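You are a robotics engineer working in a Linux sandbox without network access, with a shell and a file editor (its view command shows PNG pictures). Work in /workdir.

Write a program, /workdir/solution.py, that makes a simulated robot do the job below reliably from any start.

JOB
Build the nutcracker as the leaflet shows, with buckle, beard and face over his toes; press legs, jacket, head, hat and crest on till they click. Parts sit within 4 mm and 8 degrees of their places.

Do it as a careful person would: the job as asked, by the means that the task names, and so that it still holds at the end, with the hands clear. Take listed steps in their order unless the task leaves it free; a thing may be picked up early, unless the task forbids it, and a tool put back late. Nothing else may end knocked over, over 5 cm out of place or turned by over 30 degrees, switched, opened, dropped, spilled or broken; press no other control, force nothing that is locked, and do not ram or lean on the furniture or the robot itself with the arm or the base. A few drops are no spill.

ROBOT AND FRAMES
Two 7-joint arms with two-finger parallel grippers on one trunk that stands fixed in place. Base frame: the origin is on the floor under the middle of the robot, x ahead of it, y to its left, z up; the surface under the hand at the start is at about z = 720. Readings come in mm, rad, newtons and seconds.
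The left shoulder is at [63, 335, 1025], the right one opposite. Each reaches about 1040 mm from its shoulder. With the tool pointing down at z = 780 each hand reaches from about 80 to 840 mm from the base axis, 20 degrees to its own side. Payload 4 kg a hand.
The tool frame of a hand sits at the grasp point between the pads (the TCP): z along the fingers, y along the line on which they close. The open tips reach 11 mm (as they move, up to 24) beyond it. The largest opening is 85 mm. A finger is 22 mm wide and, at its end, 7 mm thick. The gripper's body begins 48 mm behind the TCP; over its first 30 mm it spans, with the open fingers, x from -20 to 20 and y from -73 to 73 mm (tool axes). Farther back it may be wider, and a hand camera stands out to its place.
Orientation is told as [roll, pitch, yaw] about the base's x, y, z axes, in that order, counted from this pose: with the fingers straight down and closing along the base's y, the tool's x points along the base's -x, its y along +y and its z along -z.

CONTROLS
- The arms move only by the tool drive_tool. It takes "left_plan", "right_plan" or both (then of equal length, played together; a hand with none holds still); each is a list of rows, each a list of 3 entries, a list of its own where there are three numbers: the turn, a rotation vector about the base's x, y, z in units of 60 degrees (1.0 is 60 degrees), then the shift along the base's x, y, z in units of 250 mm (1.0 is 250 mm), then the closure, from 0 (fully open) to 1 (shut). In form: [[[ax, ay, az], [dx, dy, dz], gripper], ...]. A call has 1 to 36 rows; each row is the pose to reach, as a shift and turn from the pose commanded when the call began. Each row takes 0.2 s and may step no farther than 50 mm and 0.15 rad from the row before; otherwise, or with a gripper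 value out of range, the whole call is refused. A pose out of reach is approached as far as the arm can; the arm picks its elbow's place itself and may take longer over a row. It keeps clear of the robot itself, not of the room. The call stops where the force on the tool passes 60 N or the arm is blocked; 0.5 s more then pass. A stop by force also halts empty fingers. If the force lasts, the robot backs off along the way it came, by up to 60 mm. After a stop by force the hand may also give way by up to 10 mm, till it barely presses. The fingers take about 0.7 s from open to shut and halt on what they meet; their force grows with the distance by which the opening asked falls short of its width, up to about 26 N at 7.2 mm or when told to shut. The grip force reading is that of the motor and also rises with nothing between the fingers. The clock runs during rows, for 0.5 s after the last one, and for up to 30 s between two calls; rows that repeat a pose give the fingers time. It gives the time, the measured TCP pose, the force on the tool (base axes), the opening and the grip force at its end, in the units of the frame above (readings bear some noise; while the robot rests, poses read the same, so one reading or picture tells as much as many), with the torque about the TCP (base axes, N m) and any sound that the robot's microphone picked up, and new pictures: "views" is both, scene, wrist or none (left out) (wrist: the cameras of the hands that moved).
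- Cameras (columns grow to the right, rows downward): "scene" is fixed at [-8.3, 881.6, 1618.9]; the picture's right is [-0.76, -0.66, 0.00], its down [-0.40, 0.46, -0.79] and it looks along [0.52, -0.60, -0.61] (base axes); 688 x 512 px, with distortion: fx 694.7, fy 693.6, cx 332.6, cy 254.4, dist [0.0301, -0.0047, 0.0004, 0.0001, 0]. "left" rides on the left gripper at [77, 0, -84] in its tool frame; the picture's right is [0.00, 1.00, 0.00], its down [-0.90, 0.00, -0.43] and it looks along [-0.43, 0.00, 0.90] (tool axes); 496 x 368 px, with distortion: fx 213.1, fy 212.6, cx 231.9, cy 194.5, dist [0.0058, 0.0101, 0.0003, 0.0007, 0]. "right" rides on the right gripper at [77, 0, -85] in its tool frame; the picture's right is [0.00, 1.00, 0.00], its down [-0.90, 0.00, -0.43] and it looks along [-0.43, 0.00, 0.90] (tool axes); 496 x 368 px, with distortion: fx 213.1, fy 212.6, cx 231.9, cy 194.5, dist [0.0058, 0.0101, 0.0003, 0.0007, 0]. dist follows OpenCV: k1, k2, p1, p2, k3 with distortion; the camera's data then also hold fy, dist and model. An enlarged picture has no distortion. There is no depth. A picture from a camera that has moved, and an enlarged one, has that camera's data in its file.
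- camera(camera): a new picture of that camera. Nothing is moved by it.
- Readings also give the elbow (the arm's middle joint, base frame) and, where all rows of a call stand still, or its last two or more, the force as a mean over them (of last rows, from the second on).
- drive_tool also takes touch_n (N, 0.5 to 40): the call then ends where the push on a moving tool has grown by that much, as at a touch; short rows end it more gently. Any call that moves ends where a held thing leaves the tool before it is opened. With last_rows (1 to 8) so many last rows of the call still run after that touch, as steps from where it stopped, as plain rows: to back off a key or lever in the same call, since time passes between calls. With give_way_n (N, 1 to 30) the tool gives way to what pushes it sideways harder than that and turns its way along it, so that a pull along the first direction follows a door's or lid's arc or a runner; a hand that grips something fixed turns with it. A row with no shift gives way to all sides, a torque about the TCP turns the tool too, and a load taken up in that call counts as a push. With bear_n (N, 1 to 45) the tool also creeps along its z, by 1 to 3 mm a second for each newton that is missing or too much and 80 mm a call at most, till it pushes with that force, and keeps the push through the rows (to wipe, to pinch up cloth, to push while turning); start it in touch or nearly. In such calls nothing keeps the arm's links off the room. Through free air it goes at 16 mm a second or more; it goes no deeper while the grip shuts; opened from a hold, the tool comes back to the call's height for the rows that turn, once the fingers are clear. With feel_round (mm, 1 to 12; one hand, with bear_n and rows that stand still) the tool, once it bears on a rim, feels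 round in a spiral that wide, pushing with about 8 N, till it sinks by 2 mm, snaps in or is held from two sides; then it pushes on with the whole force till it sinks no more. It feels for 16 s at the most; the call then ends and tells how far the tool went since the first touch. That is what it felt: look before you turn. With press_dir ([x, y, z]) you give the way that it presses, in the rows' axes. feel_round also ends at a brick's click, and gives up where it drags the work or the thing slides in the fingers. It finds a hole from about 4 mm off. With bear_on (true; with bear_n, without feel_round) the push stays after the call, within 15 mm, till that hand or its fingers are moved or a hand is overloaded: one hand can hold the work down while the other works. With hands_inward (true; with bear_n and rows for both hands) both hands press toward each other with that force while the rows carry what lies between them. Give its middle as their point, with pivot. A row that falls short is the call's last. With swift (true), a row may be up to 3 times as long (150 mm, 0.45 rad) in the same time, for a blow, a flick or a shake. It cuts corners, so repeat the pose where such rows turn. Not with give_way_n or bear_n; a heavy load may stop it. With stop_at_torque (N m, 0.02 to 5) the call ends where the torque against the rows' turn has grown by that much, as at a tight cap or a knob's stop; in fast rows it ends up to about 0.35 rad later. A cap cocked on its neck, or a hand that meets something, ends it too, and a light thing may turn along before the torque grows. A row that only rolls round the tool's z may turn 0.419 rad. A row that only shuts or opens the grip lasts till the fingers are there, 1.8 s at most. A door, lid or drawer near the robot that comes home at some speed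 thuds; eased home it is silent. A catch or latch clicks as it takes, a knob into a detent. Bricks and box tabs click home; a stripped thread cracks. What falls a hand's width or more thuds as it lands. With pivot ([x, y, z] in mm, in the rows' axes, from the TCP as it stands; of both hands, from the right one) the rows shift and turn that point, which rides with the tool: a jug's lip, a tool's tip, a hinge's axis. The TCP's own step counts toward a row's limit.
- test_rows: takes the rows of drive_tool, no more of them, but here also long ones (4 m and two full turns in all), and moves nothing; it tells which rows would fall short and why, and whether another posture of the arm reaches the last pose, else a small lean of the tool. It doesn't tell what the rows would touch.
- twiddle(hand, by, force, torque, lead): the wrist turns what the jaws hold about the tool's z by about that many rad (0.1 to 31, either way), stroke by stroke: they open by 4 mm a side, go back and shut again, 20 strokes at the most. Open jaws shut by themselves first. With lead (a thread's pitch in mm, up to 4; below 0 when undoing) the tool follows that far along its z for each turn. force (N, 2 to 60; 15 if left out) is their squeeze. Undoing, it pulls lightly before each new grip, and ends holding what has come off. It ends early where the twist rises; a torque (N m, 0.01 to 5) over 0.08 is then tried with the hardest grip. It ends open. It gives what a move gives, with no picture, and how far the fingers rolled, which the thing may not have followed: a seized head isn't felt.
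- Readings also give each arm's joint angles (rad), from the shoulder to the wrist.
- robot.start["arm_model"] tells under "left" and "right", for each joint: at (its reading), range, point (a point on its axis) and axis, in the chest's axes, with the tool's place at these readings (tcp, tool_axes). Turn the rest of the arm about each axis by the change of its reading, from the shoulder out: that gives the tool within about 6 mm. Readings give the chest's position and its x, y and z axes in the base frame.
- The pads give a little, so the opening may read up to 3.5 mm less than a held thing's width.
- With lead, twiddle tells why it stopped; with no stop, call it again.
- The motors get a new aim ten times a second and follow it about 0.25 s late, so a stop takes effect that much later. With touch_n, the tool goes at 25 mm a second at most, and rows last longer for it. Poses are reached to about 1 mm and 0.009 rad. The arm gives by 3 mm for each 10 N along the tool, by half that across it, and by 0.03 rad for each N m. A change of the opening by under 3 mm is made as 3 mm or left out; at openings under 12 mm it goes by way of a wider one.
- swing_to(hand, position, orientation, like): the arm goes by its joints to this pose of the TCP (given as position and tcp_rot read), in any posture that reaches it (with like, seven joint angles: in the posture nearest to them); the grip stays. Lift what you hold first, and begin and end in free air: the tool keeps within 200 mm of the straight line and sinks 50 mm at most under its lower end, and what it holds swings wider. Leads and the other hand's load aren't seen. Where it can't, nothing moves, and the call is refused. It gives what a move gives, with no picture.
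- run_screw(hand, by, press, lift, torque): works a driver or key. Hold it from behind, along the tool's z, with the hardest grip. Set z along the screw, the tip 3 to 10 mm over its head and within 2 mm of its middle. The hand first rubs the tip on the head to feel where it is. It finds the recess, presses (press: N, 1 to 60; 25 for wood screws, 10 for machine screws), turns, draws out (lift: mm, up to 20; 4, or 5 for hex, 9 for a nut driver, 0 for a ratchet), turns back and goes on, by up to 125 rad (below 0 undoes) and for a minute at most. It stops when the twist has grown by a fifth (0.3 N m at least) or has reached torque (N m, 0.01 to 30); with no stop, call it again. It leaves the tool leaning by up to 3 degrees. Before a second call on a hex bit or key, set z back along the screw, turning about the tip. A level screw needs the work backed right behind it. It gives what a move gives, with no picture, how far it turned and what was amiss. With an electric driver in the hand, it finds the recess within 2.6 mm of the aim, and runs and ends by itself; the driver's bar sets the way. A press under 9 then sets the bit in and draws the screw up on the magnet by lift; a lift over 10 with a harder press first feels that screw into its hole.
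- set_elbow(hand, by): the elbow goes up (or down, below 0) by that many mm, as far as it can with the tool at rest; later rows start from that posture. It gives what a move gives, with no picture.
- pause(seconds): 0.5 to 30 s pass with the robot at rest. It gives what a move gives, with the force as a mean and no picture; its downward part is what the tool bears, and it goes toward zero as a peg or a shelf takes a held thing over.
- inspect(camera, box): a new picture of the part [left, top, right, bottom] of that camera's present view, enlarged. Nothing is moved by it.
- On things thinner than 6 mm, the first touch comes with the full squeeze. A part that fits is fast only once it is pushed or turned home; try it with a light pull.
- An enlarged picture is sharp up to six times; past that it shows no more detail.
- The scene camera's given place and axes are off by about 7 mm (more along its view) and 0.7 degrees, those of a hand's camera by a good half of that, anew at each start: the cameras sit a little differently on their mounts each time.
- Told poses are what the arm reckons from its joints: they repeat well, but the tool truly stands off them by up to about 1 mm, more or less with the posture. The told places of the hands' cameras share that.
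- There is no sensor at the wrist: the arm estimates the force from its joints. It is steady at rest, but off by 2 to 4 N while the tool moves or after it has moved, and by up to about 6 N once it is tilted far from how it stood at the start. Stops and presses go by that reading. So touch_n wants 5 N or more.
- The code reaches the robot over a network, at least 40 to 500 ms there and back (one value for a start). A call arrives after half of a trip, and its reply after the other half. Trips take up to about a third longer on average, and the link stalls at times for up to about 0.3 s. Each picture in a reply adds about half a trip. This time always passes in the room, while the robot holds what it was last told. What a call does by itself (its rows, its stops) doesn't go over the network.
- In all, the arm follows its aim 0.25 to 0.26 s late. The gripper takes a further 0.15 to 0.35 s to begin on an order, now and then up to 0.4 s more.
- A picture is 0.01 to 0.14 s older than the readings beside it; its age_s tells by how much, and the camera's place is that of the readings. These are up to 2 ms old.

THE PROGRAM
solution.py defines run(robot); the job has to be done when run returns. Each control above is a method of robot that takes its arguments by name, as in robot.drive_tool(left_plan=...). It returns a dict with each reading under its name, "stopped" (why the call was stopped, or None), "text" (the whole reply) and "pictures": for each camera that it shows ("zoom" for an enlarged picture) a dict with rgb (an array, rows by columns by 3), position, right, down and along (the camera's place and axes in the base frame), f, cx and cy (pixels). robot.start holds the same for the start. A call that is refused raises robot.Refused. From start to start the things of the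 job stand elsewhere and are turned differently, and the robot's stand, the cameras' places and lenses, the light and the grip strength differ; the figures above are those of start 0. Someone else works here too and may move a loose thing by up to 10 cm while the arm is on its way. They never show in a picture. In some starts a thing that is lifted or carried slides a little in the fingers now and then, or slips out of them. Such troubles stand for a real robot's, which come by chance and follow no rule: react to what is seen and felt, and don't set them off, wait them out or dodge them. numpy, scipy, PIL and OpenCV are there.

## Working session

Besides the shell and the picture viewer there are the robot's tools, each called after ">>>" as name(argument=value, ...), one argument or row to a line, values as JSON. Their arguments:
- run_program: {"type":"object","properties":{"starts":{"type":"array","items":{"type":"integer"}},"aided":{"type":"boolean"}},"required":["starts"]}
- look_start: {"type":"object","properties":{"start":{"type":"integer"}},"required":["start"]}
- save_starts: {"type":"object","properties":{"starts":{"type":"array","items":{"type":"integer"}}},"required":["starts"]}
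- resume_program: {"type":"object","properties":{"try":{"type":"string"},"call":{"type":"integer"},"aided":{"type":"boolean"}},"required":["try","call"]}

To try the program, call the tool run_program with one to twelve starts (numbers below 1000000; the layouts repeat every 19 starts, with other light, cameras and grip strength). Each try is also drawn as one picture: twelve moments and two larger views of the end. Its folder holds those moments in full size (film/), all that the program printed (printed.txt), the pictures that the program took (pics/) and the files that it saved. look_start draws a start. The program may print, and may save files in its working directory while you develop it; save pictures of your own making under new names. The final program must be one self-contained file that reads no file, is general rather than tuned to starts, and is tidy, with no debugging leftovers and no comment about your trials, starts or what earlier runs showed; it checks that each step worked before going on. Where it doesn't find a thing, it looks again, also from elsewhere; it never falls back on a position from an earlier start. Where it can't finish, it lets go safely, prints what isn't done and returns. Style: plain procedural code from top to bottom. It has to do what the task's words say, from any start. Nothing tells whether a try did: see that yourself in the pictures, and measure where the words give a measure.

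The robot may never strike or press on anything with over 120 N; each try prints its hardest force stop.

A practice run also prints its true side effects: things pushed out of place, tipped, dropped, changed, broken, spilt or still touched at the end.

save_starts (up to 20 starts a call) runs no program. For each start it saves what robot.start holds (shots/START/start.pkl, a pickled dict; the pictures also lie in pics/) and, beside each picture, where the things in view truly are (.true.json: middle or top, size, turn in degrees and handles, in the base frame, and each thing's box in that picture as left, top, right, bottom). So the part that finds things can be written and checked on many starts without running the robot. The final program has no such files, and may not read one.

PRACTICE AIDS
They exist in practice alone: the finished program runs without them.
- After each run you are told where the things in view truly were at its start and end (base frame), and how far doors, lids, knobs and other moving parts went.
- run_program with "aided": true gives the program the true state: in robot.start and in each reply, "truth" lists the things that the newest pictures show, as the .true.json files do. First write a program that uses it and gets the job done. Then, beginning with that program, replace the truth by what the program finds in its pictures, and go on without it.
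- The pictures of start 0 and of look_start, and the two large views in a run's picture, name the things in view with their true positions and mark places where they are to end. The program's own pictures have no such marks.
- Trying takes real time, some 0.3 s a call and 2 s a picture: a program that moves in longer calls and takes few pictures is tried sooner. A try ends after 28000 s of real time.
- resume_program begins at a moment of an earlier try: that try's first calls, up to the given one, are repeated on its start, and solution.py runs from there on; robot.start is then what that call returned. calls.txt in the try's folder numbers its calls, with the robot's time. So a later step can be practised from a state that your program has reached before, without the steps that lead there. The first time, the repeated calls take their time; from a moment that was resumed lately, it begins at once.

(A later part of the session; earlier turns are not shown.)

```bash
cd /workdir && cat src/f_steps.py
```

```text
# ---------------------------------------------------------------- the steps of the leaflet

LEG_PLACES = [shift(14.5, 0, 24), shift(-14.5, 0, 24)]
ARM_PLACES = [shift(32.8, 0, 189), shift(-32.8, 0, 189) @ turn('z', 180)]
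STEPS = {       # part: its places on the plinth, what carries it, how far it slides on, whether it clicks
    'leg 1': (LEG_PLACES, ['plinth'], 13, True),
    'leg 2': (LEG_PLACES, ['plinth'], 13, True),
    'skirt': ([shift(0, 0, 92)], ['leg 1', 'leg 2'], 11, False),
    'belt': ([shift(0, 0, 120)], ['skirt'], 23, False),
    'jacket': ([shift(0, 0, 131)], ['skirt', 'belt'], 12, True),
    'arm 1': (ARM_PLACES, ['jacket'], 12.5, False),
    'arm 2': (ARM_PLACES, ['jacket'], 12.5, False),
    'head': ([shift(0, 0, 197)], ['jacket'], 11, True),
    'hat': ([shift(0, 0, 239)], ['head'], 11, True),
    'crest': ([shift(0, 0, 279)], ['hat'], 9, True),
    'staff': ([shift(-47, -28, 6.5)], ['plinth'], 17.5, False),
}


def hover(name):
    """How far above its place a part is held before it goes on."""
    return STEPS[name][2] + (20 if name == 'staff' else 7)


def free_places(name):
    return [place for place in STEPS[name][0] if all(apart(place, taken)[0] > 1 for taken in JOB.placed.values())]


def backed_off(hand, pose, rise=0):
    """The two poses by which the open hand comes to this one or leaves it, the farther first."""
    away = unit(rise * UP - pose[:3, 2])
    return within_reach(hand, shift(65 * away) @ pose), shift(28 * away) @ pose


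def draw_back(hand):
    """Takes the open hand away from a part: back along its fingers, or upward where that leaves more room."""
    now, cloud = tool(hand), obstacles()
    ways = [backed_off(hand, now, rise) for rise in (0, 0.5, 1.5, 10)]
    ways = [np.array([*between(now, near, step=7), *between(near, far, step=19), far]) for far, near in ways]
    drive(hand, max(ways, key=lambda poses: clearance(hand, poses[:6], hand.opening, cloud).clip(max=6).sum().round()))


def let_go(hand, rest):
    """Opens the fingers, leaving the part at this pose."""
    JOB.poses[hand.load], hand.load = rest, None
    fingers(hand, opening_for(hand.width))
    draw_back(hand)


def find_again(hand, name, left_at):
    """Waits for a part to come to rest, then looks where it had been, and all over if it isn't there."""
    JOB.fallen.add(name)
    JOB.reply = JOB.robot.pause(seconds=2)
    if apart(left_at, JOB.poses[name])[0] > 150 or not look_at_part(hand, name, True):
        JOB.poses[name] = shift(*left_at[:2, 3], JOB.table)
        search_for(name)


def lose(hand):
    """Finds a part that has slipped out: on the figure if it fell over its place, or else on the table."""
    name, hand.load = hand.load, None
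    print(f'The {name} slipped out of the {hand.name} hand.')
    JOB.fallen.add(name)
    picked_up, left_at = JOB.poses[name], tool(hand) @ hand.hold
    draw_back(hand)
    for place in free_places(name):
        place = JOB.poses['plinth'] @ place
        if norm((left_at - place)[:2, 3]) < 45 and look_on_figure(hand, name, place):
            return
    JOB.poses[name] = picked_up
    fingers(hand, 85)
    find_again(hand, name, left_at)


def take(name, move):
    """Grips the part and lifts it. Returns early, to have the move planned anew, where things aren't as planned."""
    hand, model = move.hand, model_of(name)
    middle = shift(model.middle * UP)
    grip, planned = move.grip, move.start
    grasp, JOB.poses[name] = planned @ grip, planned
    hand.opening = opening_for(move.width)
    if faceless(name, apply(grip, hand.mount[:3, 3])) and stand_to_see(hand, name, planned, [(0, -1, 1.2)]):
        if not look_at_part(hand, name, True):
            return search_for(name)
    far, near = backed_off(hand, grasp)
    if not travel(hand, far, then=[near, grasp, shift(28 * UP) @ grasp]):
        return JOB.shunned.append((hand, grasp))
    if not look_at_part(hand, name, True):
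        JOB.fallen.add(name)
        return search_for(name)
    moved, swung = apart(JOB.poses[name] @ middle, planned @ middle)
    grasp = JOB.poses[name] @ grip
    if moved > 8 or swung > 8 or np.isinf(tightness(hand, grasp, move.width, obstacles(name)) + effort(hand, grasp)):
        return
    seen, near = JOB.poses[name], backed_off(hand, grasp)[1]
    if (drive(hand, [*between(tool(hand), near, step=5), *between(near, grasp, step=4), grasp], touch_n=10)
            and look_at_part(hand, name, False) and apart(JOB.poses[name] @ middle, seen @ middle)[0] < 3):
        settle(hand, JOB.poses[name] @ grip)
        if move.width - 7 < fingers(hand, 0) < move.width + 4:
            return lift(hand, name, grip, move.lean)
        fingers(hand, opening_for(move.width))
    JOB.shunned.append((hand, grasp))
    drive(hand, [*between(tool(hand), near, step=10), *between(near, far), far])


def lift(hand, name, grip, lean):
    hand.load, hand.width = name, float(reading(hand, 'finger_gap'))
    hand.hold = inverse(tool(hand)) @ JOB.poses[name]
    hand.hold[1, 3] = inverse(grip)[1, 3] + (hand.hold[1, :3] - inverse(grip)[1, :3]) @ -grip[:3, 3]
    slide(hand, shift(28 * UP) @ tool(hand), step=6)
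    if not look_at_load(hand, lean) and not still_held(hand):
        lose(hand)


def holds_steady(hand):
    """Measures the held part anew. Tells whether it sits about as before; puts it aside if it can't be made out."""
    before = hand.hold
    if look_at_load(hand):
        return max(apart(hand.hold, before)) < 4
    start_over(hand)
    return False


def lower(hand, rest):
    """Lowers the held part till it touches, and leaves it there."""
    touch_down(hand, shift(-1.5 * UP) @ rest @ inverse(hand.hold))
    if still_held(hand):
        let_go(hand, rest)


def put_aside(hand):
    """Lays the held part on a free spot, turned as it is or else on its side. Tells whether the hand is rid of it."""
    name, held = hand.load, tool(hand) @ hand.hold
    model, cloud = model_of(name), obstacles(name)
    rests = [shift(-np.r_[apply(held, model.middle)[:2], apply(held, model.corners)[:, 2].min()]) @ held][name == 'staff':]
    rests += lying(kind_of(name), roll_of(DOWN @ hand.hold))[:1]
    for rest, yaw, spot in product(rests, (0, 45, -45, 90, -90, 135, -135, 180), free_spots(name, cloud)):
        rest = shift(spot) @ turn('z', yaw) @ rest
        pose = rest @ inverse(hand.hold)
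        if (hand.load and effort(hand, pose) + tightness(hand, shift(3 * UP) @ pose, hand.width, cloud) < 9
                and travel(hand, shift(40 * UP) @ pose, then=[pose])):
            lower(hand, rest)
    return hand.load is None


def start_over(hand):
    """Puts the held part aside and finds it there, so that it can be taken anew. Tells whether it did."""
    name = hand.load
    if not still_held(hand) or not put_aside(hand):
        return False
    left_at = JOB.poses[name]
    under = shift(*apply(left_at, model_of(name).middle * UP)[:2], JOB.table)
    rests = [turned_like(left_at, pose, ALIKE.get(kind_of(name), 360)) for pose in resting_poses(name)]
    JOB.poses[name] = under @ min(rests, key=lambda pose: norm(((pose - left_at)[:3, :3] * [1, 1, 3]).ravel()))
    find_again(hand, name, left_at)
    return True


def set_down(hand, rest):
    """Puts the held part down on the table, to be taken anew."""
    pose = rest @ inverse(hand.hold)
    if not travel(hand, shift(25 * UP) @ pose, then=[pose]):
        JOB.shunned.append((hand, pose))
    elif holds_steady(hand):
        slide(hand, shift(10 * UP) @ rest @ inverse(hand.hold))
        lower(hand, rest)


def lookout(hand, above, carriers):
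    """A pose near this one above the carriers from which the camera sees their top well."""
    points = np.vstack([apply(JOB.poses[name], model_of(name).skin[::10]) for name in carriers])
    target = above @ hand.hold
    points = points[np.argsort(norm(points - target[:3, 3]))[:80]]
    aside = unit(above[:3, 0] * [1, 1, 0] + 1e-3 * above[:3, 2])
    poses = [within_reach(hand, shift(up * UP - across * aside) @ above @ shift(0, 0, -back))
             for up in (18, 40, 65, 90) for across in (0, 35, 70) for back in (0, 50)]
    rooms = clearance(hand, np.array(poses), hand.width, obstacles(hand.load), True)
    costs = []
    for pose, room in zip(poses, rooms):
        hand.lens.pose = pose @ hand.mount
        eye = hand.lens.pose[:3, 3]
        others = [name for name in JOB.poses if name != hand.load]
        covered = hidden(blockers(hand, pose, points.mean(0), 30, others), points, eye) | ~in_picture(hand.lens, points)
        steep = unit(eye - points.mean(0))[2]
        costs.append(3 * covered.mean() + norm(eye - points.mean(0)) / 250 - steep + apart(pose, above)[0] / 400
                     + 1.5 * near_edge(hand, pose)
                     + 10 * (room < (1 if pose is poses[0] else 12)) + 10 * (not in_reach(posture(hand, pose))))
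    return poses[np.argmin(costs)] if min(costs) < 9 else above


def measure_figure(hand, place, carriers):
    """Measures the figure, then the parts that carry this place. Gives the place's pose, or None if they have gone."""
    plinth, whole = JOB.poses['plinth'], with_riders('plinth', JOB.placed)
    part = merged([(model_of(name), JOB.placed.get(name, np.eye(4))) for name in carriers])
    view = snap(hand, apply(plinth, part.corners), 25, without=['plinth', *JOB.placed])
    guesses = [plinth @ turn('z', yaw) for yaw in (0, -3, 3, -6, 6)]
    fit = locate(whole, view, guesses, (9, 9, 0), 1.5, (4, 4, 0.7, 0.15, 0.15, 2), keep=3)
    if fit.quality < LIKELY:
        return None
    set_pose('plinth', fit.pose)
    view.blockers = blockers(hand, tool(hand), apply(fit.pose, part.middle), 40, carriers)
    return refine(part, fit.pose, view, np.eye(3), np.array([0.7, 0.7, 0.4, 0.3, 0.3, 1]), 1.2) @ place


def find_tip(hand, top):
    """Rests the staff on the plinth beside its hole, to learn just where its tip is under the fingers."""
    sides = np.array([tool(hand) @ shift(0, side, 0) for side in (8, -8)])
    rooms = [clearance(hand, shift(-down * UP) @ sides, hand.width, obstacles('staff')) for down in (0, 20)]
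    slide(hand, sides[np.minimum(*rooms).argmax()])
    touch_down(hand, shift(-32 * UP) @ tool(hand))
    held = tool(hand) @ hand.hold
    foot = look_at_tip(hand, np.r_[held[:2, 3], top])
    lean = np.cross(held[:3, 2], unit(apply(held, 80 * UP) - foot))
    hand.hold = inverse(tool(hand)) @ frame(spin(lean) @ held[:3, :3], foot)
    slide(hand, shift(5 * UP) @ tool(hand))


def put_on(hand, name, place):
    """Slides the held part onto its place, presses it home and lets go. Gives 'on', 'blocked' or None."""
    _, carriers, depth, clicks = STEPS[name]
    seat = JOB.poses['plinth'] @ place @ inverse(hand.hold)
    rise = shift(hover(name) * UP)
    if not travel(hand, lookout(hand, rise @ seat, carriers), then=[rise @ seat, seat]):
        return JOB.shunned.append((hand, seat))
    if not holds_steady(hand):
        return None
    target = measure_figure(hand, place, carriers)
    if target is None:
        JOB.shunned.append((hand, seat))
        return search_for('plinth')
    seat = target @ inverse(hand.hold)
    if not travel(hand, rise @ seat, then=[seat]):
        return JOB.shunned.append((hand, seat))
    if not holds_steady(hand):
        return None
    if name == 'staff':
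        find_tip(hand, target[2, 3] + depth)
    seat = target @ inverse(hand.hold)
    mouth = apply(hand.hold, np.array([-13.3, 0, -12]) if kind_of(name) == 'arm' else np.zeros(3))
    settle(hand, shift((depth + 4) * UP) @ seat, mouth)

    def to_go():
        return tool(hand)[2, 3] - seat[2, 3]

    JOB.clicked = False
    touch_down(hand, shift(-(to_go() + 1) * UP) @ tool(hand))
    if name == 'staff' and to_go() > depth - 3:
        press(hand, 9, [tool(hand)] * 2, feel_round=4)
    if to_go() > 2:
        start = tool(hand)
        wiggle = [shift(1.5 * np.cos(a), 1.5 * np.sin(a), 0) @ about(apply(start, mouth), turn('z', 4 * np.sin(a / 2))) @ start
                  for a in np.arange(1, 13) * np.pi / 3]
        press(hand, 9, wiggle + [start] * 2)
    if not still_held(hand):
        return None
    if to_go() > min(depth - 4, 8) and not JOB.clicked:
        slide(hand, rise @ seat, step=6)
        return 'blocked'
    for force in (22, 32) if clicks else ():
        if not JOB.clicked and to_go() > -4:
            press(hand, force, [tool(hand)] * 8)
    let_go(hand, target)
    return 'on'


def put_finger(name, spot, tilts, stroke=np.zeros(3), beside=False):
    """Lowers shut fingers to this spot on or beside a part, with room for the stroke. Gives the hand that got there."""
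    poses = np.array([shift(spot) @ turn('z', heading) @ turn('y', -tilt) @ turn('z', roll) @ DOWN @ shift(0, 0, -tip(0))
                      for heading, tilt in [(0, 0), *product((-45, 0, 45), tilts)] for roll in range(0, 360, 15)])
    leaning = (1 + poses[:, 2, 2]) / (1 - np.cos(np.radians(max(tilts))))
    clouds, options = [obstacles(None if beside else name), obstacles(name), obstacles(name)], []
    for hand in HANDS.values():
        costs = effort(hand, poses) + 2 * leaning
        for share, cloud in zip((0, 0.5, 1), clouds):
            left = costs < 9
            costs[left] += 9 * ramp(clearance(hand, shift(share * stroke) @ poses[left], 0, cloud), 5, 0.5) ** 2
        options += [(cost, hand, pose) for cost, pose in zip(costs, poses) if cost < 9]
    for _, hand, pose in sorted(options, key=lambda option: option[0])[:6]:
        fingers(hand, 0)
        if travel(hand, shift(15 * UP) @ pose, then=[pose, shift(stroke) @ pose]):
            touch_down(hand, pose if beside else shift(-5 * UP) @ pose)
            return hand


def lift_finger(hand):
    slide(hand, within_reach(hand, shift(35 * UP) @ tool(hand)), step=10)


def nudges(name):
    """Strokes that take a part toward the open, the best first: from beside it, or failing that from its top."""
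    points = apply(JOB.poses[name], model_of(name).skin)
    centre, cloud, solids, options = points.mean(0), obstacles(name), solids_besides(name), []
    top = np.r_[centre[:2], points[norm((points - centre)[:, :2]) < 8, 2].max()]
    low = np.r_[centre[:2], min(centre[2], points[:, 2].min() + 14)]
    for heading in range(0, 360, 15):
        way, side = turn('z', heading)[:3, :2].T
        rear = np.min((points - centre) @ way, where=np.abs((points - centre) @ side) < 11, initial=0)
        before, after = [cloud.tree.query(centre + far * way + np.outer((15, 60, 120), UP))[0].mean() for far in (0, 45)]
        gain = after - before - 2 * max(0, 610 - centre[0] - 45 * way[0]) * (way[0] < 0)
        if gain > 0 and all(inside(solids, points[::5] + far * way + 2 * UP).mean() < 0.04 for far in (15, 30, 45)):
            options += [(gain + 50, low + (rear - 15) * way, 55 * way, True), (gain, top - 3 * way, 45 * way, False)]
    return [option[1:] for option in sorted(options, key=lambda option: -option[0])]


def nudge_clear(name):
    """Pushes a part that no grip reaches out of its corner, and finds it again. Tells whether it did."""
    for spot, stroke, beside in nudges(name):
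        if hand := put_finger(name, spot, (20, 40), stroke, beside):
            rows = between(tool(hand), shift(stroke) @ tool(hand), step=4)
            if beside:
                drive(hand, rows, touch_n=10)
            else:
                press(hand, 7, rows)
            lift_finger(hand)
            JOB.poses[name] = shift(0.8 * stroke) @ JOB.poses[name]
            draw_back(hand)
            find_again(hand, name, JOB.poses[name])
            return True
    return False


def push_down(name, force):
    """Presses on the top of a part with shut fingers. Gives the hand that did."""
    spot = apply(JOB.poses[name], np.array([-8 * (kind_of(name) == 'arm'), 0, model_of(name).corners[:, 2].max()]))
    if hand := put_finger(name, spot, (10, 20)):
        press(hand, force, [tool(hand)] * 8)
        lift_finger(hand)
        fingers(hand, 85)
    return hand


def make_sure(hand, name, place):
    """Looks at a part that has been let go, and presses on it till it is home. Tells whether it is."""
    clicks, wanted = STEPS[name][3], JOB.poses['plinth'] @ place
    for force in (25, 35, 45, 0) if clicks else (10, 15, 0):
        seen = look_at_place(hand, name, wanted)
        JOB.poses[name] = seen.pose if seen else wanted
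        if not seen or not force or name in ('belt', 'staff') or (JOB.clicked if clicks else seen.high < 1.8):
            break
        hand = push_down(name, force) or hand
    right = bool(seen) and seen.right
    if clicks and JOB.clicked != right:
        print(f'The {name} has clicked on but seems out of place.' if JOB.clicked else f'The {name} gave no click.')
    return right or (clicks and JOB.clicked)


def fit_part(name):
    """Takes the part to its place, by as many moves and tries as that needs."""
    options = [(place, copy) for place in free_places(name) for copy in turned_copies(name, place)]
    JOB.shunned, JOB.cramped, blocks, pushes = [], False, 0, 0
    for _ in range(40):
        hand = next((hand for hand in HANDS.values() if hand.load), None)
        if hand and not still_held(hand):
            lose(hand)
            continue
        move = plan(name, [JOB.poses['plinth'] @ copy for _, copy in options], hand)
        cornered = hand is None and (move is None or len(JOB.shunned) > 3) and (JOB.cramped or name in JOB.fallen)
        if cornered and pushes < 4 and nudge_clear(name):
            JOB.shunned, JOB.cramped, pushes = [], False, pushes + 1
        elif move is None:
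            if JOB.cramped and hand and start_over(hand):
                JOB.cramped = False
            elif JOB.cramped and not JOB.shunned:
                raise GiveUp(f'no grip takes the {name} to its place')
            else:
                JOB.shunned, JOB.cramped = [], True
        elif hand is None:
            take(name, move)
        elif move.goal is None:
            set_down(hand, move.end)
        else:
            place, copy = options[move.goal]
            outcome = put_on(hand, name, copy)
            place = place @ turn('y', HANG * (kind_of(name) == 'arm'))
            blocks += outcome == 'blocked'
            if outcome == 'blocked' and name == 'skirt':
                hand.hold = hand.hold @ turn('z', 90)       # its two holes can't be seen from above
            if outcome == 'blocked' and blocks % 3 == 0:
                start_over(hand)
            if outcome == 'on' and make_sure(hand, name, place):
                JOB.placed[name] = place
                JOB.poses[name] = JOB.poses['plinth'] @ place
                return
    raise GiveUp(f'the {name} would not go on')


def get_bearings():
    survey(['leaflet', 'board', 'plinth'])
    JOB.table = np.mean([calibrate(hand) for hand in list(HANDS.values())[::-1]])
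    survey(['leaflet', 'board', *LOOSE])
    JOB.top = table_top()


def look_over():
    """The parts that a last look doesn't find in their places; the crest stands for all that is under it."""
    hands = sorted(HANDS.values(), key=lambda hand: norm(reading(hand, 'position') - JOB.poses['plinth'][:3, 3]))
    return [name for name in ('crest', 'arm 1', 'arm 2')
            if not any((seen := look_at_place(hand, name, JOB.poses[name])) and seen.right for hand in hands)]


def run(robot):
    begin(robot)
    try:
        get_bearings()
        for name in STEPS:
            fit_part(name)
        amiss = look_over()
        print(f'All parts are on, but these seem out of place: {", ".join(amiss)}.' if amiss else 'The nutcracker is built.')
    except (GiveUp, robot.Refused) as reason:
        print(f'Stopped: {reason}. Not done: {", ".join(name for name in STEPS if name not in JOB.placed) or "the last look"}.')
    for hand in sorted(HANDS.values(), key=lambda hand: hand.load is None):
        try:
            if hand.load and still_held(hand) and not put_aside(hand):
                print(f'There is no safe place to leave the {hand.load}.')
            park(hand)
        except (GiveUp, robot.Refused) as reason:
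            print(f'Stopped: {reason}.')
```

```bash
cd /workdir && cat src/e_plan.py && cat src/c_arm.py
```

```text
# ---------------------------------------------------------------- planning grips

def grip_lines(point, widest, headings=(0,), dislike=0.0, slant=0, lean=0):
    """Ways to close the fingers about a point of a part; heading 0 closes along its y.

    A slant tips the closing line toward the part's axis. So does a lean, but the part then rights itself in the grip.
    """
    return [Bag(pose=turn('z', heading * bool(slant)) @ shift(point) @ turn('z', heading * (not slant)) @ turn('x', slant)
                @ DOWN, widest=widest, dislike=dislike, lean=lean, skew=11 if slant % 90 else 3.5) for heading in headings]


def round_from(least):
    """Headings at least so many degrees off the part's front and back."""
    return [heading for heading in range(0, 360, 15) if least <= heading % 180 <= 180 - least]


SQUARE = (0, 90, 180, 270)
GRIP_LINES = {
    'leg': grip_lines((0, 0, 58), 27),
    'skirt': grip_lines((0, 0, 41), 19, SQUARE) + grip_lines((0, 0, 14), 59, round_from(0), 0.8),
    'belt': grip_lines((0, 0, 8), 53, round_from(30)),
    'jacket': (grip_lines((0, 0, 48), 57, round_from(60)) + grip_lines((0, 0, 54), 68, (0, 180), 0.5)
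               + grip_lines((0, 0, 74), 15, SQUARE, 0.8) + grip_lines((0, -25, 29), 59, range(0, 360, 30), 1, 90)
               + grip_lines((0, 25, 29), 59, range(0, 360, 30), 1, -90)),
    'arm': (sum((grip_lines((9.5, 0, -1), 23, (0, 180), abs(lean) / 5, lean=lean) for lean in (0, -8, 8, -12, 12, -16, 16, -20, 20)), [])
            + grip_lines((7.7, 0, -20), 21.5, (0, 180), 1) + grip_lines((7.7, 0, -38), 21.5, round_from(0), 2)),
    'head': grip_lines((0, 0, 30), 49, round_from(30)),
    'hat': grip_lines((0, 0, 30), 57),
    'crest': (grip_lines((0, 0, 18), 20) + grip_lines((0, 0, 14), 29, dislike=1.5, slant=90)
              + sum((grip_lines((0, 0, 14), 33, dislike=2.5, slant=slant) for slant in (-60, -40, -20, 20, 40, 60)), [])),
    'staff': (grip_lines((0, 0, 100), 10) + grip_lines((0, 0, 70), 10, dislike=0.2)
              + grip_lines((0, 0, 161), 19, dislike=1.5)),
}
TILTS = [0] + [side * tilt for tilt in (5, 12, 25, 38, 50, 63, 76, 90, 102, 115, 130) for side in (1, -1)]
PAD_SPOTS = [(0, 16, 0), (0, 10, 0.25), (0, 7, 0.5), (0, 5, 0.8), (6, 5, 1.1), (-6, 5, 1.1), (0, 3, 1.8)]     # aside, deep, dislike
FITS_EVERY = {'leg': 15, 'hat': 15, 'crest': 15, 'staff': 15, 'skirt': 180}       # degrees


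def opening_for(width):
    return np.minimum(width + (9 if JOB.cramped else 14), 85)


def pinch(points):
    """What the pads would meet, from points about the finger tips: its width, its middle, and by how far the two
    touches miss each other. None if a small error in placing the pads would change the width."""
    edge = np.maximum(np.abs(points[:, 0]) - 11, np.abs(points[:, 2] + 19) - 19)
    if not (edge < -2).any() or np.ptp(points[edge < 2, 1]) - np.ptp(points[edge < -2, 1]) > 3:
        return None
    points = points[edge < 0]
    low, high = points[:, 1].min(), points[:, 1].max()
    one, other = points[points[:, 1] < low + 0.4, ::2], points[points[:, 1] > high - 0.4, ::2]
    return Bag(width=high - low, middle=(high + low) / 2, skew=cKDTree(one).query(other)[0].min())


def blindness(kind, eye):
    """How badly a camera at this point of the part's frame can tell the part's pose."""
    model = MODELS[kind]
    points, normals = [values[::1 + len(values) // 200] for values in (model.skin, model.normal)]
    points = points[np.sum(unit(eye - points) * normals, 1) > 0.3]
    heights = points[~hidden(model.solids, points, eye), 2]
    return 2 * ramp(np.ptp(heights) / np.ptp(model.skin[:, 2]), 0.6, 0.3) + 0.5 * faceless(kind, eye)


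def grips_of(kind):
    """All grips of a part: tool poses in the part's frame, with widths and dislikes."""
    if kind not in JOB.grips:
        firm = build(firm_pieces(kind), 1.2)
        points, rows = np.float32(np.vstack([firm.skin, firm.edge[firm.sharp]])), []
        for line, tilt, (aside, deep, shallow) in product(GRIP_LINES[kind], TILTS, PAD_SPOTS):
            tips = turn('y', tilt) @ shift(aside, 0, deep)
            met = pinch(apply(inverse(line.pose @ tips), points))
            if met and met.width < line.widest and met.skew < line.skew and (deep == 10 or not line.lean):
                pose = line.pose @ turn('x', -line.lean) @ tips @ shift(0, met.middle, -tip(met.width))
                if box_distance(pose[None], hand_boxes(met.width)[2:], points[::3])[0] > 1:
                    blind = blindness(kind, apply(pose, HANDS['left'].mount[:3, 3]))
                    rows.append((pose, met.width, line.dislike + shallow + blind, line.lean))
        JOB.grips[kind] = Bag(**dict(zip(('pose', 'width', 'dislike', 'lean'), map(np.array, zip(*rows)))))
    return JOB.grips[kind]


def roll_of(pose):
    """How far a lying part is rolled about its own axis."""
    return np.degrees(np.arctan2(pose[2, 1], -pose[2, 0]))


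def turned_copies(name, pose):
    """The poses in which the part would do as well; a round one that lies gets its y axis level."""
    step = FITS_EVERY.get(kind_of(name), 360)
    first = -roll_of(pose) if step < 90 and pose[2, 2] < 0.7 else 0
    return [pose @ turn('z', first + yaw) for yaw in range(0, 360, step)]


def table_top():
    """The part of the table that is known to be there: all that lies between the things on it."""
    feet = np.vstack([apply(pose, model_of(name).corners)[:, :2] for name, pose in JOB.poses.items()])
    return Delaunay(feet[ConvexHull(feet).vertices])


def free_spots(name, cloud):
    """A few roomy places on the table, among the things that stood there."""
    spots = np.mgrid[570:780:25, -500:550:25, :1].reshape(3, -1).T + JOB.table * UP
    for side in ((30, 0), (-30, 0), (0, 30), (0, -30)):
        spots = spots[JOB.top.find_simplex(spots[:, :2] + side) >= 0]
    room = cloud.tree.query(spots + 20 * UP)[0]
    worth = np.minimum(room, 120) - norm(spots - JOB.poses[name][:3, 3]) / 12 - np.abs(spots[:, 0] - 650) / 10
    chosen = []
    for i in np.argsort(-worth):
        if room[i] > 62 and len(chosen) < 5 and all(norm(spots[i] - other) > 80 for other in chosen):
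            chosen.append(spots[i])
    return chosen


def halts(name, cloud, resting):
    """Poses in which the part could be put down on the way, to be taken anew."""
    kind = kind_of(name)
    rests = [] if kind in ('arm', 'staff') else [np.eye(4)]
    if kind == 'arm' and resting[2, 2] < 0.7:
        rests += [shift(0, 0, 6.2) @ turn('y', 180), lying(kind, 0)[0], lying(kind, 180)[0]]
    elif resting[2, 2] < 0.7:
        rests += lying(kind, roll_of(turned_copies(name, resting)[0]))[:1]
    return [shift(spot) @ turn('z', yaw) @ rest for spot in free_spots(name, cloud) for rest in rests
            for yaw in range(0, 360, 15)]


def tightness(hand, pose, width, cloud, rise=25):
    """How cramped it is to take or leave a part at this tool pose and to rise from it; endless where the hand doesn't fit."""
    least = -2 if JOB.cramped else 1
    room = clearance(hand, np.array([pose, shift(rise * UP) @ pose]), width, cloud).min()
    if room > least:
        backed = np.array([pose @ shift(0, 0, -far) for far in (0, 30, 60)])
        room = min(room, clearance(hand, backed, opening_for(width), cloud).min())
    return 1.5 * (max(12 - room, 0) / 11) ** 2 + max(1 - room, 0) if room > least else np.inf


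def plan(name, goals, holder=None):
    """The first move of the easiest chain of at most three that takes the part to one of the goals.

    A move takes the part with one hand and leaves it at a goal or on a free spot of the table. With a holder, the
    first move goes on with the grip that this hand has.
    """
    grips, cloud, hands = grips_of(kind_of(name)), obstacles(name), list(HANDS.values())
    count = len(grips.pose)
    poses, widths = np.vstack([grips.pose] * 2), np.tile(grips.width, 2)
    dislikes, owners = np.tile(grips.dislike, 2) + 4, np.repeat([0, 1], count)
    starts = turned_copies(name, JOB.poses[name])
    if holder:
        poses, widths = np.vstack([poses, inverse(holder.hold)[None]]), np.r_[widths, holder.width]
        dislikes, owners, starts = np.r_[dislikes, np.inf], np.r_[owners, hands.index(holder)], []
    stations, cost, checked = [], np.zeros((0, len(poses))), np.zeros((0, len(poses)), bool)
    boxes = np.array([hand_boxes(gap) for gap in np.r_[widths, opening_for(widths)]])
    for with_halts in (False, True):
        added = halts(name, cloud, JOB.poses[name]) if with_halts else goals + starts
        rows = np.zeros((len(added), len(poses)))
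        for row, station in zip(rows, added):
            tools = station @ poses
            row[(above_table(np.vstack([tools] * 2), boxes).reshape(2, -1) < (-2 if holder else 1.3)).any(0)] = np.inf
            for i, hand in enumerate(hands):
                wanted = (owners == i) & (row == 0)
                row[wanted] = effort(hand, tools[wanted]) + 0.1 * with_halts
                if not with_halts and len(starts) and any(station is start for start in starts):
                    row[wanted] += 0.25 * ramp(np.sum(tools[wanted, :3, :3] * tool(hand)[:3, :3], (1, 2)), 3, 2.8)
        stations += added
        cost, checked = np.vstack([cost, rows]), np.vstack([checked, np.isinf(rows)])
        while chain := cheapest_chain(cost, dislikes, len(goals), len(starts), 3 if with_halts else 1):
            unchecked = [(station, grip, rivals) for station, grip, rivals in chain if not checked[station, grip]]
            if not unchecked:
                grip, end = chain[0][1], chain[0 if holder else 1][0]
                return Bag(hand=hands[owners[grip]], width=widths[grip], lean=grips.lean[grip % count],
                           start=stations[chain[0][0]], grip=poses[grip], end=stations[end],
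                           goal=end if end < len(goals) else None)
            for station, grip, rivals in unchecked:
                order = np.argsort(np.where(checked[station], np.inf, cost[station] + rivals))
                for other in {grip, *order[:25 if with_halts else 8]}:
                    if not checked[station, other]:
                        cost[station, other] += tightness(hands[owners[other]], stations[station] @ poses[other],
                                                          widths[other], cloud, hover(name) if station < len(goals) else 25)
                        checked[station, other] = True
    return None


def cheapest_chain(cost, dislikes, goals, starts, moves):
    """The (station, grip, cost of each grip otherwise) at each taking and leaving along the cheapest chain.

    Rows of cost are stations: goals, starts, then halts. Columns are grips; with no starts the last is in hand.
    """
    to_go = np.r_[np.zeros(goals), np.full(len(cost) - goals, np.inf)]
    stages = []
    for _ in range(moves):
        leaving = cost + to_go[:, None]
        carrying = leaving.min(0)
        taking = cost + (carrying + dislikes)
        stages.append((leaving.argmin(0), taking.argmin(1), carrying + dislikes))
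        best = taking.min(1)
        to_go = np.r_[np.zeros(goals), np.full(starts, np.inf), best[goals + starts:]]
    if np.isinf(best[goals:goals + starts].min() if starts else carrying[-1]):
        return []
    chain, station = [], goals + best[goals:goals + starts].argmin() if starts else None
    for leave, take, onward in stages[::-1]:
        grip, so_far = len(dislikes) - 1, np.full(len(dislikes), np.inf)
        if station is not None:
            grip, so_far = take[station], cost[station] + dislikes
            chain.append((station, grip, onward))
        station = leave[grip]
        chain.append((station, grip, so_far))
        if station < goals:
            return chain


# ---------------------------------------------------------------- what the program knows

JOB = Bag()
HANDS = {}
DOWN = frame(np.diag([-1.0, 1.0, -1.0]))
UPPER_ARM, FOREARM, WRIST_TO_TCP = 420.8, 314.4, 309.5


class GiveUp(Exception):
    pass


def begin(robot):
    vars(JOB).update(robot=robot, reply=robot.start, table=720.0, poses={}, placed={}, shunned=[], grips={}, top=None,
                     fallen=set(), cramped=False, clicked=False)
    for name, side in (('left', 1), ('right', -1)):
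        picture = robot.start['pictures'][name]
        hand = HANDS[name] = Bag(name=name, side=side, shoulder=np.array([61, 333 * side, 1025.0]), opening=85.0,
                                 eye_error=np.eye(4), doubt=6, gain=np.array([1.04, 1, 0.95]), load=None, hold=None)
        hand.lens = view_of(picture, hand.eye_error, hand.gain)
        hand.mount = inverse(tool(hand)) @ hand.lens.told


def kind_of(name):
    return name.split()[0]


def model_of(name):
    return MODELS[kind_of(name)]


def reading(hand, what):
    return np.array(JOB.reply[f'{hand.name}_{what}'], float)


def tool(hand):
    return frame(Rot.from_euler('xyz', reading(hand, 'tcp_rot')).as_matrix(), reading(hand, 'position')) @ DOWN


def riders_of(name):
    """The parts that sit on the plinth or still on the board, with their places there."""
    if name != 'board':
        return JOB.placed if name == 'plinth' else {}
    return {part: seat for part, seat in ON_BOARD.items()
            if part not in JOB.poses or apart(JOB.poses[part], JOB.poses['board'] @ seat)[0] < 15}


def set_pose(name, pose):
    """Notes where a thing is; what sits on it goes with it."""
    riders = riders_of(name)
    JOB.poses[name] = pose if name in STEPS else levelled(pose)
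    JOB.poses.update({part: JOB.poses[name] @ place for part, place in riders.items()})


# ---------------------------------------------------------------- reach and clearance

def tip(gap):
    """How far the finger tips stand beyond the TCP at this opening."""
    return np.sqrt(57.15 ** 2 - (gap / 2 - 5) ** 2) - 32.1


def hand_boxes(gap):
    """The hand as boxes (x from, to, y from, to, z from, to) in the tool frame, each mirrored in y."""
    g, t = gap / 2, tip(gap)
    wide = max(g + 36, 70)
    knuckle = -47 - 11 * ramp(gap, 66, 35)
    return np.array([[-11, 11, g, g + 7.5, t - 38, t], [-8, 8, g, g + 14, t - 40, t - 6],
                     [-20, 20, 0.6 * g, g + 35, -60, t - 39], [-20, 20, -wide, wide, -90, knuckle],
                     [-20, 20, -min(g + 46, wide), min(g + 46, wide), -70, -47],
                     [-27, 27, -39, 39, -230, -88], [-38, 38, -27, 27, -230, -99], [-54, -29, -18, 18, -120, -82],
                     [37, 98, -14, 14, -124, -81], [0, 80, -47, 47, -172, -137], [-52, 52, -52, 52, -360, -230]])


def load_boxes(name):
    return np.array([np.c_[rings.min((0, 1)), rings.max((0, 1))].ravel()
                     for colour, rings in SHAPES[kind_of(name)] if colour != 'hole'])


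def box_distance(poses, boxes, points, mirror=True):
    """For each pose, the least distance from its boxes to the points (below 0 where they overlap)."""
    middles, halves = np.float32(boxes[:, ::2] + boxes[:, 1::2]) / 2, np.float32(boxes[:, 1::2] - boxes[:, ::2]) / 2
    low, high = (middles - halves).min(0) - 40, (middles + halves).max(0) + 40
    out = np.full(len(poses), 40.0)
    for i, pose in enumerate(np.float32(poses)):
        local = pose[:3, :3].T @ points.T - (pose[:3, 3] @ pose[:3, :3])[:, None]
        if mirror:
            local[1] = np.abs(local[1])
        local = local[:, ((local > low[:, None]) & (local < high[:, None])).all(0)]
        if local.size:
            out[i] = min(40, (np.abs(local - middles[:, :, None]) - halves[:, :, None]).max(1).min())
    return out


def above_table(poses, boxes):
    """How far the lowest corner of the boxes stands above the table."""
    up = poses[..., 2, :3].copy()
    up[..., 1] = -np.abs(up[..., 1])
    lowest = np.minimum(up[..., None, :] * boxes[..., ::2], up[..., None, :] * boxes[..., 1::2]).sum(-1).min(-1)
    return poses[..., 2, 3] + lowest - JOB.table


def solids_besides(name):
    return [solid for other, pose in JOB.poses.items() if other != name for solid in moved_solids(model_of(other).solids, pose)]


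def obstacles(without=None):
    """Points on everything that stands on the table."""
    clouds = [np.array([[0, 0, 0]])]
    for name, pose in JOB.poses.items():
        if name != without:
            model = model_of(name)
            every = max(1, round((4.5 / SPACING.get(kind_of(name), 2)) ** 2))
            clouds.append(apply(pose, np.vstack([model.skin[::every], model.edge[model.sharp][::3]])))
    points = np.vstack(clouds)
    points = np.float32(points[np.abs(points[:, 2] - JOB.table) > 0.5])
    return Bag(points=points, tree=cKDTree(points))


def posture(hand, poses):
    """The arm with its elbow up: wrist and elbow, stretch, wrist bend, the forearm's roll and the whole roll."""
    fingers = poses[..., :3, 2]
    wrist = poses[..., :3, 3] - WRIST_TO_TCP * fingers
    stretch, out = norm(wrist - hand.shoulder), unit(wrist - hand.shoulder)
    along = np.clip((UPPER_ARM ** 2 - FOREARM ** 2 + stretch ** 2) / (2 * stretch), 0, UPPER_ARM - 0.5)[..., None]
    hinge = unit(np.cross(UP, out))
    lift = np.sqrt(UPPER_ARM ** 2 - along ** 2) * np.cross(out, hinge)
    forearm = unit(wrist - hand.shoulder - along * out - lift)
    across = np.cross(hinge, forearm)
    cosine = np.sum(forearm * fingers, -1)
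    closing = poses[..., :3, 1]
    closing = closing - (np.sum(closing * forearm, -1) / (1.0001 + cosine))[..., None] * (forearm + fingers)
    return Bag(wrist=wrist, hub=hand.shoulder + along * out, lift=lift, hinge=hinge, stretch=stretch,
               bend=np.arccos(cosine.clip(-1, 1)),
               roll=np.arctan2(np.sum(fingers * hinge, -1), np.sum(fingers * across, -1)),
               twist=np.arctan2(np.sum(closing * across, -1), -np.sum(closing * hinge, -1)))


def in_reach(arm):
    return (arm.stretch > 290) & (arm.stretch < 733.5) & (arm.bend < 1.95)


def wrap(angle):
    return (angle + np.pi) % (2 * np.pi) - np.pi


def effort(hand, poses):
    """How awkward the poses are for the arm; endless where it can't reach them, or a little above them."""
    arm = posture(hand, poses)
    raised = norm(arm.wrist + 30 * UP - hand.shoulder)
    cost = (1.2 * ramp(raised, 660, 730) ** 2 + ramp(arm.bend, 1.6, 1.95) + 0.3 * ramp(arm.bend, 0.4, 0.1)
            + 0.5 * ramp(np.abs(wrap(arm.twist - arm.roll)), 2.2, np.pi) + 0.5 * ramp(np.abs(arm.roll), 1.2, 2.2)
            + 0.4 * np.arccos(-poses[..., 2, 2].clip(-1, 1)) ** 2 + ramp(arm.hub[..., 2] + arm.lift[..., 2], 1425, 1445))
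    failures = sum((np.sum(poses[..., :3, :3] * pose[:3, :3], (-1, -2)) > 2.8) & (norm(poses[..., :3, 3] - pose[:3, 3]) < 45)
                   for shunned_hand, pose in JOB.shunned if shunned_hand is hand)
    fair = in_reach(arm) & (raised < 733) & (poses[..., 2, 2] < 0.2) & (hand.side * arm.wrist[..., 1] > -180)
    return np.where(fair & (failures < 3), cost + 2 * failures, np.inf)


def near_edge(hand, poses):
    """How near the table's front edge the hand has its load at these poses, where it could fall to the floor."""
    return 2 * ramp((poses @ hand.hold)[..., 0, 3], 650, 450) if hand.load else np.zeros(1)


def clearance(hand, poses, gap, cloud, loaded=False):
    """The least room around the hand, its forearm and, if loaded, what it holds."""
    boxes = hand_boxes(gap)
    room = np.minimum(box_distance(poses, boxes, cloud.points), above_table(poses, boxes))
    if loaded:
        room = np.minimum(room, box_distance(poses @ hand.hold, load_boxes(hand.load), cloud.points, mirror=False))
        corners = apply(hand.hold, model_of(hand.load).corners)
        room = np.minimum(room, (poses[:, 2, :3] @ corners.T).min(1) + poses[:, 2, 3] - JOB.table)
    arm = posture(hand, poses)
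    sideways = norm(arm.lift)[:, None] * arm.hinge
    elbows = np.array([arm.hub + arm.lift * np.cos(a) + sideways * np.sin(a) for a in (-0.9, 0, 0.9)])
    spots = np.array([arm.wrist + (elbows - arm.wrist) * share for share in (0.2, 0.45, 0.7, 1)])
    return np.minimum(room, cloud.tree.query(spots, distance_upper_bound=100)[0].min((0, 1)) - 55)


# ---------------------------------------------------------------- moving

def between(start, end, turns=0, step=20, angle=0.12):
    """Poses from after start up to end: a straight shift, the shortest swing and a roll with extra whole turns."""
    axis = np.cross(start[:3, 2], end[:3, 2])
    swing = unit(axis) * np.arctan2(norm(axis), start[:3, 2] @ end[:3, 2])
    roll = rotvec((spin(swing) @ start[:3, :3]).T @ end[:3, :3])[2] + 2 * np.pi * turns
    way = end[:3, 3] - start[:3, 3]
    count = int(np.ceil(max(norm(way) / step, np.hypot(norm(swing), roll) / angle, 1)))
    shares = np.arange(1, count + 1)[:, None] / count
    poses = np.tile(np.eye(4), (count, 1, 1))
    poses[:, :3, :3] = spin(shares * swing) @ start[:3, :3] @ spin(shares * roll * UP)
    poses[:, :3, 3] = start[:3, 3] + shares * way
    return poses


def rows_of(hand, start, poses):
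    """The poses as rows; a turn goes on counting past half a circle."""
    rows, before = [], np.zeros(3)
    for pose in poses:
        short = rotvec(pose[:3, :3] @ start[:3, :3].T)
        before = min(short, short - 2 * np.pi * unit(short), key=lambda vector: norm(vector - before))
        rows.append([(before / np.radians(60)).tolist(), ((pose[:3, 3] - start[:3, 3]) / 250).tolist(),
                     float(np.clip(1 - hand.opening / 85, 0, 1))])
    return {f'{hand.name}_plan': rows}


def drive(hand, poses, **options):
    """Plays the poses as rows. Tells whether all were reached with no stop."""
    start, poses = tool(hand), list(poses)
    while poses:
        count = next((i for i, pose in enumerate(poses) if i == 36 or apart(start, pose)[1] > 150), len(poses))
        JOB.reply = JOB.robot.drive_tool(**rows_of(hand, start, poses[:count]), **options)
        JOB.clicked |= 'snap' in JOB.reply['text']
        if JOB.reply['stopped'] or 'as far as the arm can' in JOB.reply['text']:
            return False
        start, poses = poses[count - 1], poses[count:]
    return True


def slide(hand, pose, step=20, **options):
    """A short straight move."""
    return drive(hand, [*between(tool(hand), pose, step=step, angle=0.08), pose], **options)


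def settle(hand, pose, point=np.zeros(3)):
    """Nudges the hand until this point of the tool frame stands where the pose has it."""
    for share in (1, 0.7, 0.7, 0.7):
        now = tool(hand)
        miss = apply(pose, point) - apply(now, point)
        if apart(now, pose)[1] > 0.8:
            slide(hand, pose)
        elif norm(miss * [1, 1, 0.5]) > 0.8:
            slide(hand, shift(miss * share) @ now)


def ease_off(hand):
    """Takes back the push that stays after a touch or a press, with which the next move would plunge."""
    height = tool(hand)[2, 3]
    for _ in range(5):
        push = reading(hand, 'force')[2] - hand.idle_force
        if push > 2 and tool(hand)[2, 3] < height + 0.8:
            slide(hand, shift(0.62 * push * UP) @ tool(hand))


def touch_down(hand, pose):
    """Goes slowly from free air down to this pose, or till the hand meets something."""
    hand.idle_force = reading(hand, 'force')[2]
    slide(hand, pose, step=2.5, touch_n=7.5)
    ease_off(hand)


def press(hand, force, rows, **options):
    drive(hand, rows, bear_n=force, press_dir=[0, 0, -1], **options)
    ease_off(hand)


def fingers(hand, opening):
    hand.opening = opening
    drive(hand, [tool(hand)])
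    return float(reading(hand, 'finger_gap'))


def reachable(hand, poses):
    """Asks the robot whether the arm can follow these poses from where it stands."""
    picked = np.unique(np.linspace(0, len(poses) - 1, min(len(poses), 36)).round().astype(int))
    try:
        return 'every row is in reach' in JOB.robot.test_rows(**rows_of(hand, tool(hand), np.array(poses)[picked]))['text']
    except JOB.robot.Refused:
        return False


def ways_out(hand, pose, room, margin, wanted):
    """About so many chains of straight moves from this pose into the open, with no less room on the way than there."""
    home = unit((hand.shoulder - pose[:3, 3]) * [1, 1, 0])
    usual = [UP, UP + 0.5 * home, -pose[:3, 2], UP + 1.5 * home, 0.2 * UP + home]
    around = [apply(turn('z', heading), home) + rise * UP for heading in range(0, 360, 30) for rise in (0.1, 1)]
    chain, reached, roots = [pose], [], []
    found = [chain] if room(pose[None])[0] >= margin else []
    for _ in range(5):
        least = min(room(chain[-1][None])[0] - 1, margin)
        for directions in (usual, around):
            for direction in unit(np.array(directions)):
                poses = np.array([shift(direction * far) @ chain[-1] for far in np.r_[7, 15:330:15]])
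                rooms = np.full(len(poses), -np.inf)
                for part in np.split(np.arange(len(poses)), [2, 8]):
                    rooms[part] = np.where(in_reach(posture(hand, poses[part])), room(poses[part]), -np.inf)
                    if rooms[part].min() < least:
                        break
                good = np.cumprod(rooms >= least) > 0
                found += [chain + [out] for out in poses[good & (rooms >= margin)][::3]]
                reached += [(chain + [out], spare) for out, spare in zip(poses[good], rooms[good])]
            if len(found) >= wanted:
                return found
        if not reached:
            break
        roots.append(chain[-1][:3, 3])
        chain = max(reached, key=lambda end: 20 * min(end[1], margin) + norm(end[0][-1][:3, 3] - roots).min())[0]
    return found


def routes(hand, goal):
    """Yields clear routes to the goal, the shortest first: the poses out of the start's surroundings, the extra
    turns on the way across, and the poses into the goal's."""
    start, cloud = tool(hand), obstacles(hand.load)
    gap = max(hand.opening, reading(hand, 'finger_gap'))
    joints = reading(hand, 'joint angles')
    rolled = hand.side * (joints[6] + joints[4])

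    def room(poses):
        return clearance(hand, poses, gap, cloud, hand.load is not None)

    def length(chains):
        poses = np.array(chains[0] + chains[1])
        return norm(np.diff(poses[:, :3, 3], axis=0)).sum() + 300 * near_edge(hand, poses).max()

    if room(goal[None])[0] < -2.5:
        return
    twists = [np.unwrap(np.r_[rolled, posture(hand, between(start, goal, turns)).twist])[-1] for turns in (0, -1, 1)]
    roll = np.clip(posture(hand, goal).roll, -1.6, 1.6)
    windings = sorted((abs(twist - roll) - 0.5 * (turns == 0), turns) for twist, turns in zip(twists, (0, -1, 1)))
    for margin, wanted in ((22, 8), (10, 8), (8, 150)):
        outs, ins = [ways_out(hand, pose, room, margin, wanted) for pose in (start, goal)]
        pairs = sorted(product(outs[::1 + len(outs) // 80], [chain[::-1] for chain in ins[::1 + len(ins) // 80]]), key=length)
        for _, turns in windings[:2]:
            given = 0
            for out, into in pairs[:20] + pairs[20::1 + len(pairs) // (100 + wanted)]:
                poses = between(out[-1], into[0], turns)
                if (in_reach(posture(hand, poses)).all() and room(poses[2::5]).min(initial=40) >= margin
                        and room(poses).min() >= margin):
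                    yield out, turns, into
                    given += 1
                    if given == 2:
                        break


def along(stops, step, angle, turns=0):
    """Poses that lead through the stops, with a halt at each."""
    return [pose for start, end in zip(stops, stops[1:]) if turns or max(apart(start, end)) > 0.01
            for pose in [*between(start, end, turns, step, angle), end]]


def travel(hand, goal, then=()):
    """Goes to the goal by a clear route, provided that the arm can go on from there through the poses in then."""
    other = HANDS['left' if hand.name == 'right' else 'right']
    mine, theirs = [other.side * np.r_[pose[1, 3], posture(hand, pose).wrist[1]] for pose in (goal, tool(other))]
    if theirs.min() - mine.max() < 400 and apart(tool(other), park_pose(other))[0] > 30:
        park(other)
    for out, turns, into in routes(hand, goal):
        across = [out[-1], into[0]]
        if reachable(hand, along(out, 40, 0.2) + along(across, 40, 0.2, turns) + along(into, 40, 0.2) + [goal, *then]):
            speed = (45, 0.14) if hand.load else (75, 0.3)
            poses = along(out, 30, 0.12) + along(across, *speed, turns) + along(into, 30, 0.12)
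            return drive(hand, poses + [goal], swift=hand.load is None)
    return False


def park_pose(hand):
    return shift(430, 600 * hand.side, 1000) @ turn('y', -5) @ turn('z', 180) @ DOWN


def tangled(hand):
    """Whether the arm has wound itself into a posture that hems it in."""
    joints = reading(hand, 'joint angles')
    return abs(joints[0]) > 2 or joints[1] < 0 or abs(joints[2]) > 1.8 or abs(joints[4]) > 2 or joints[5] < 0


def park(hand):
    """Takes the hand out of the other's way, and untangles its arm."""
    pose = park_pose(hand)
    if travel(hand, pose) and not tangled(hand):
        return
    if apart(tool(hand), pose)[0] > 100 and not travel(hand, frame(tool(hand)[:3, :3], pose[:3, 3])):
        raise GiveUp(f'the {hand.name} arm finds no way back')
    angles = Rot.from_matrix((pose @ DOWN)[:3, :3]).as_euler('xyz')
    with suppress(JOB.robot.Refused):
        JOB.reply = JOB.robot.swing_to(hand=hand.name, position=pose[:3, 3].tolist(), orientation=angles.tolist(),
                                       like=[-0.7, 0.3, 0, 1.7, 0, 1.1, 0.7])


def within_reach(hand, pose):
    """The pose, drawn toward the shoulder as far as the arm needs."""
    arm = posture(hand, pose)
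    return shift(unit((hand.shoulder - arm.wrist) * [1, 1, 0]) * max(0, arm.stretch - 720) * 1.15) @ pose
```

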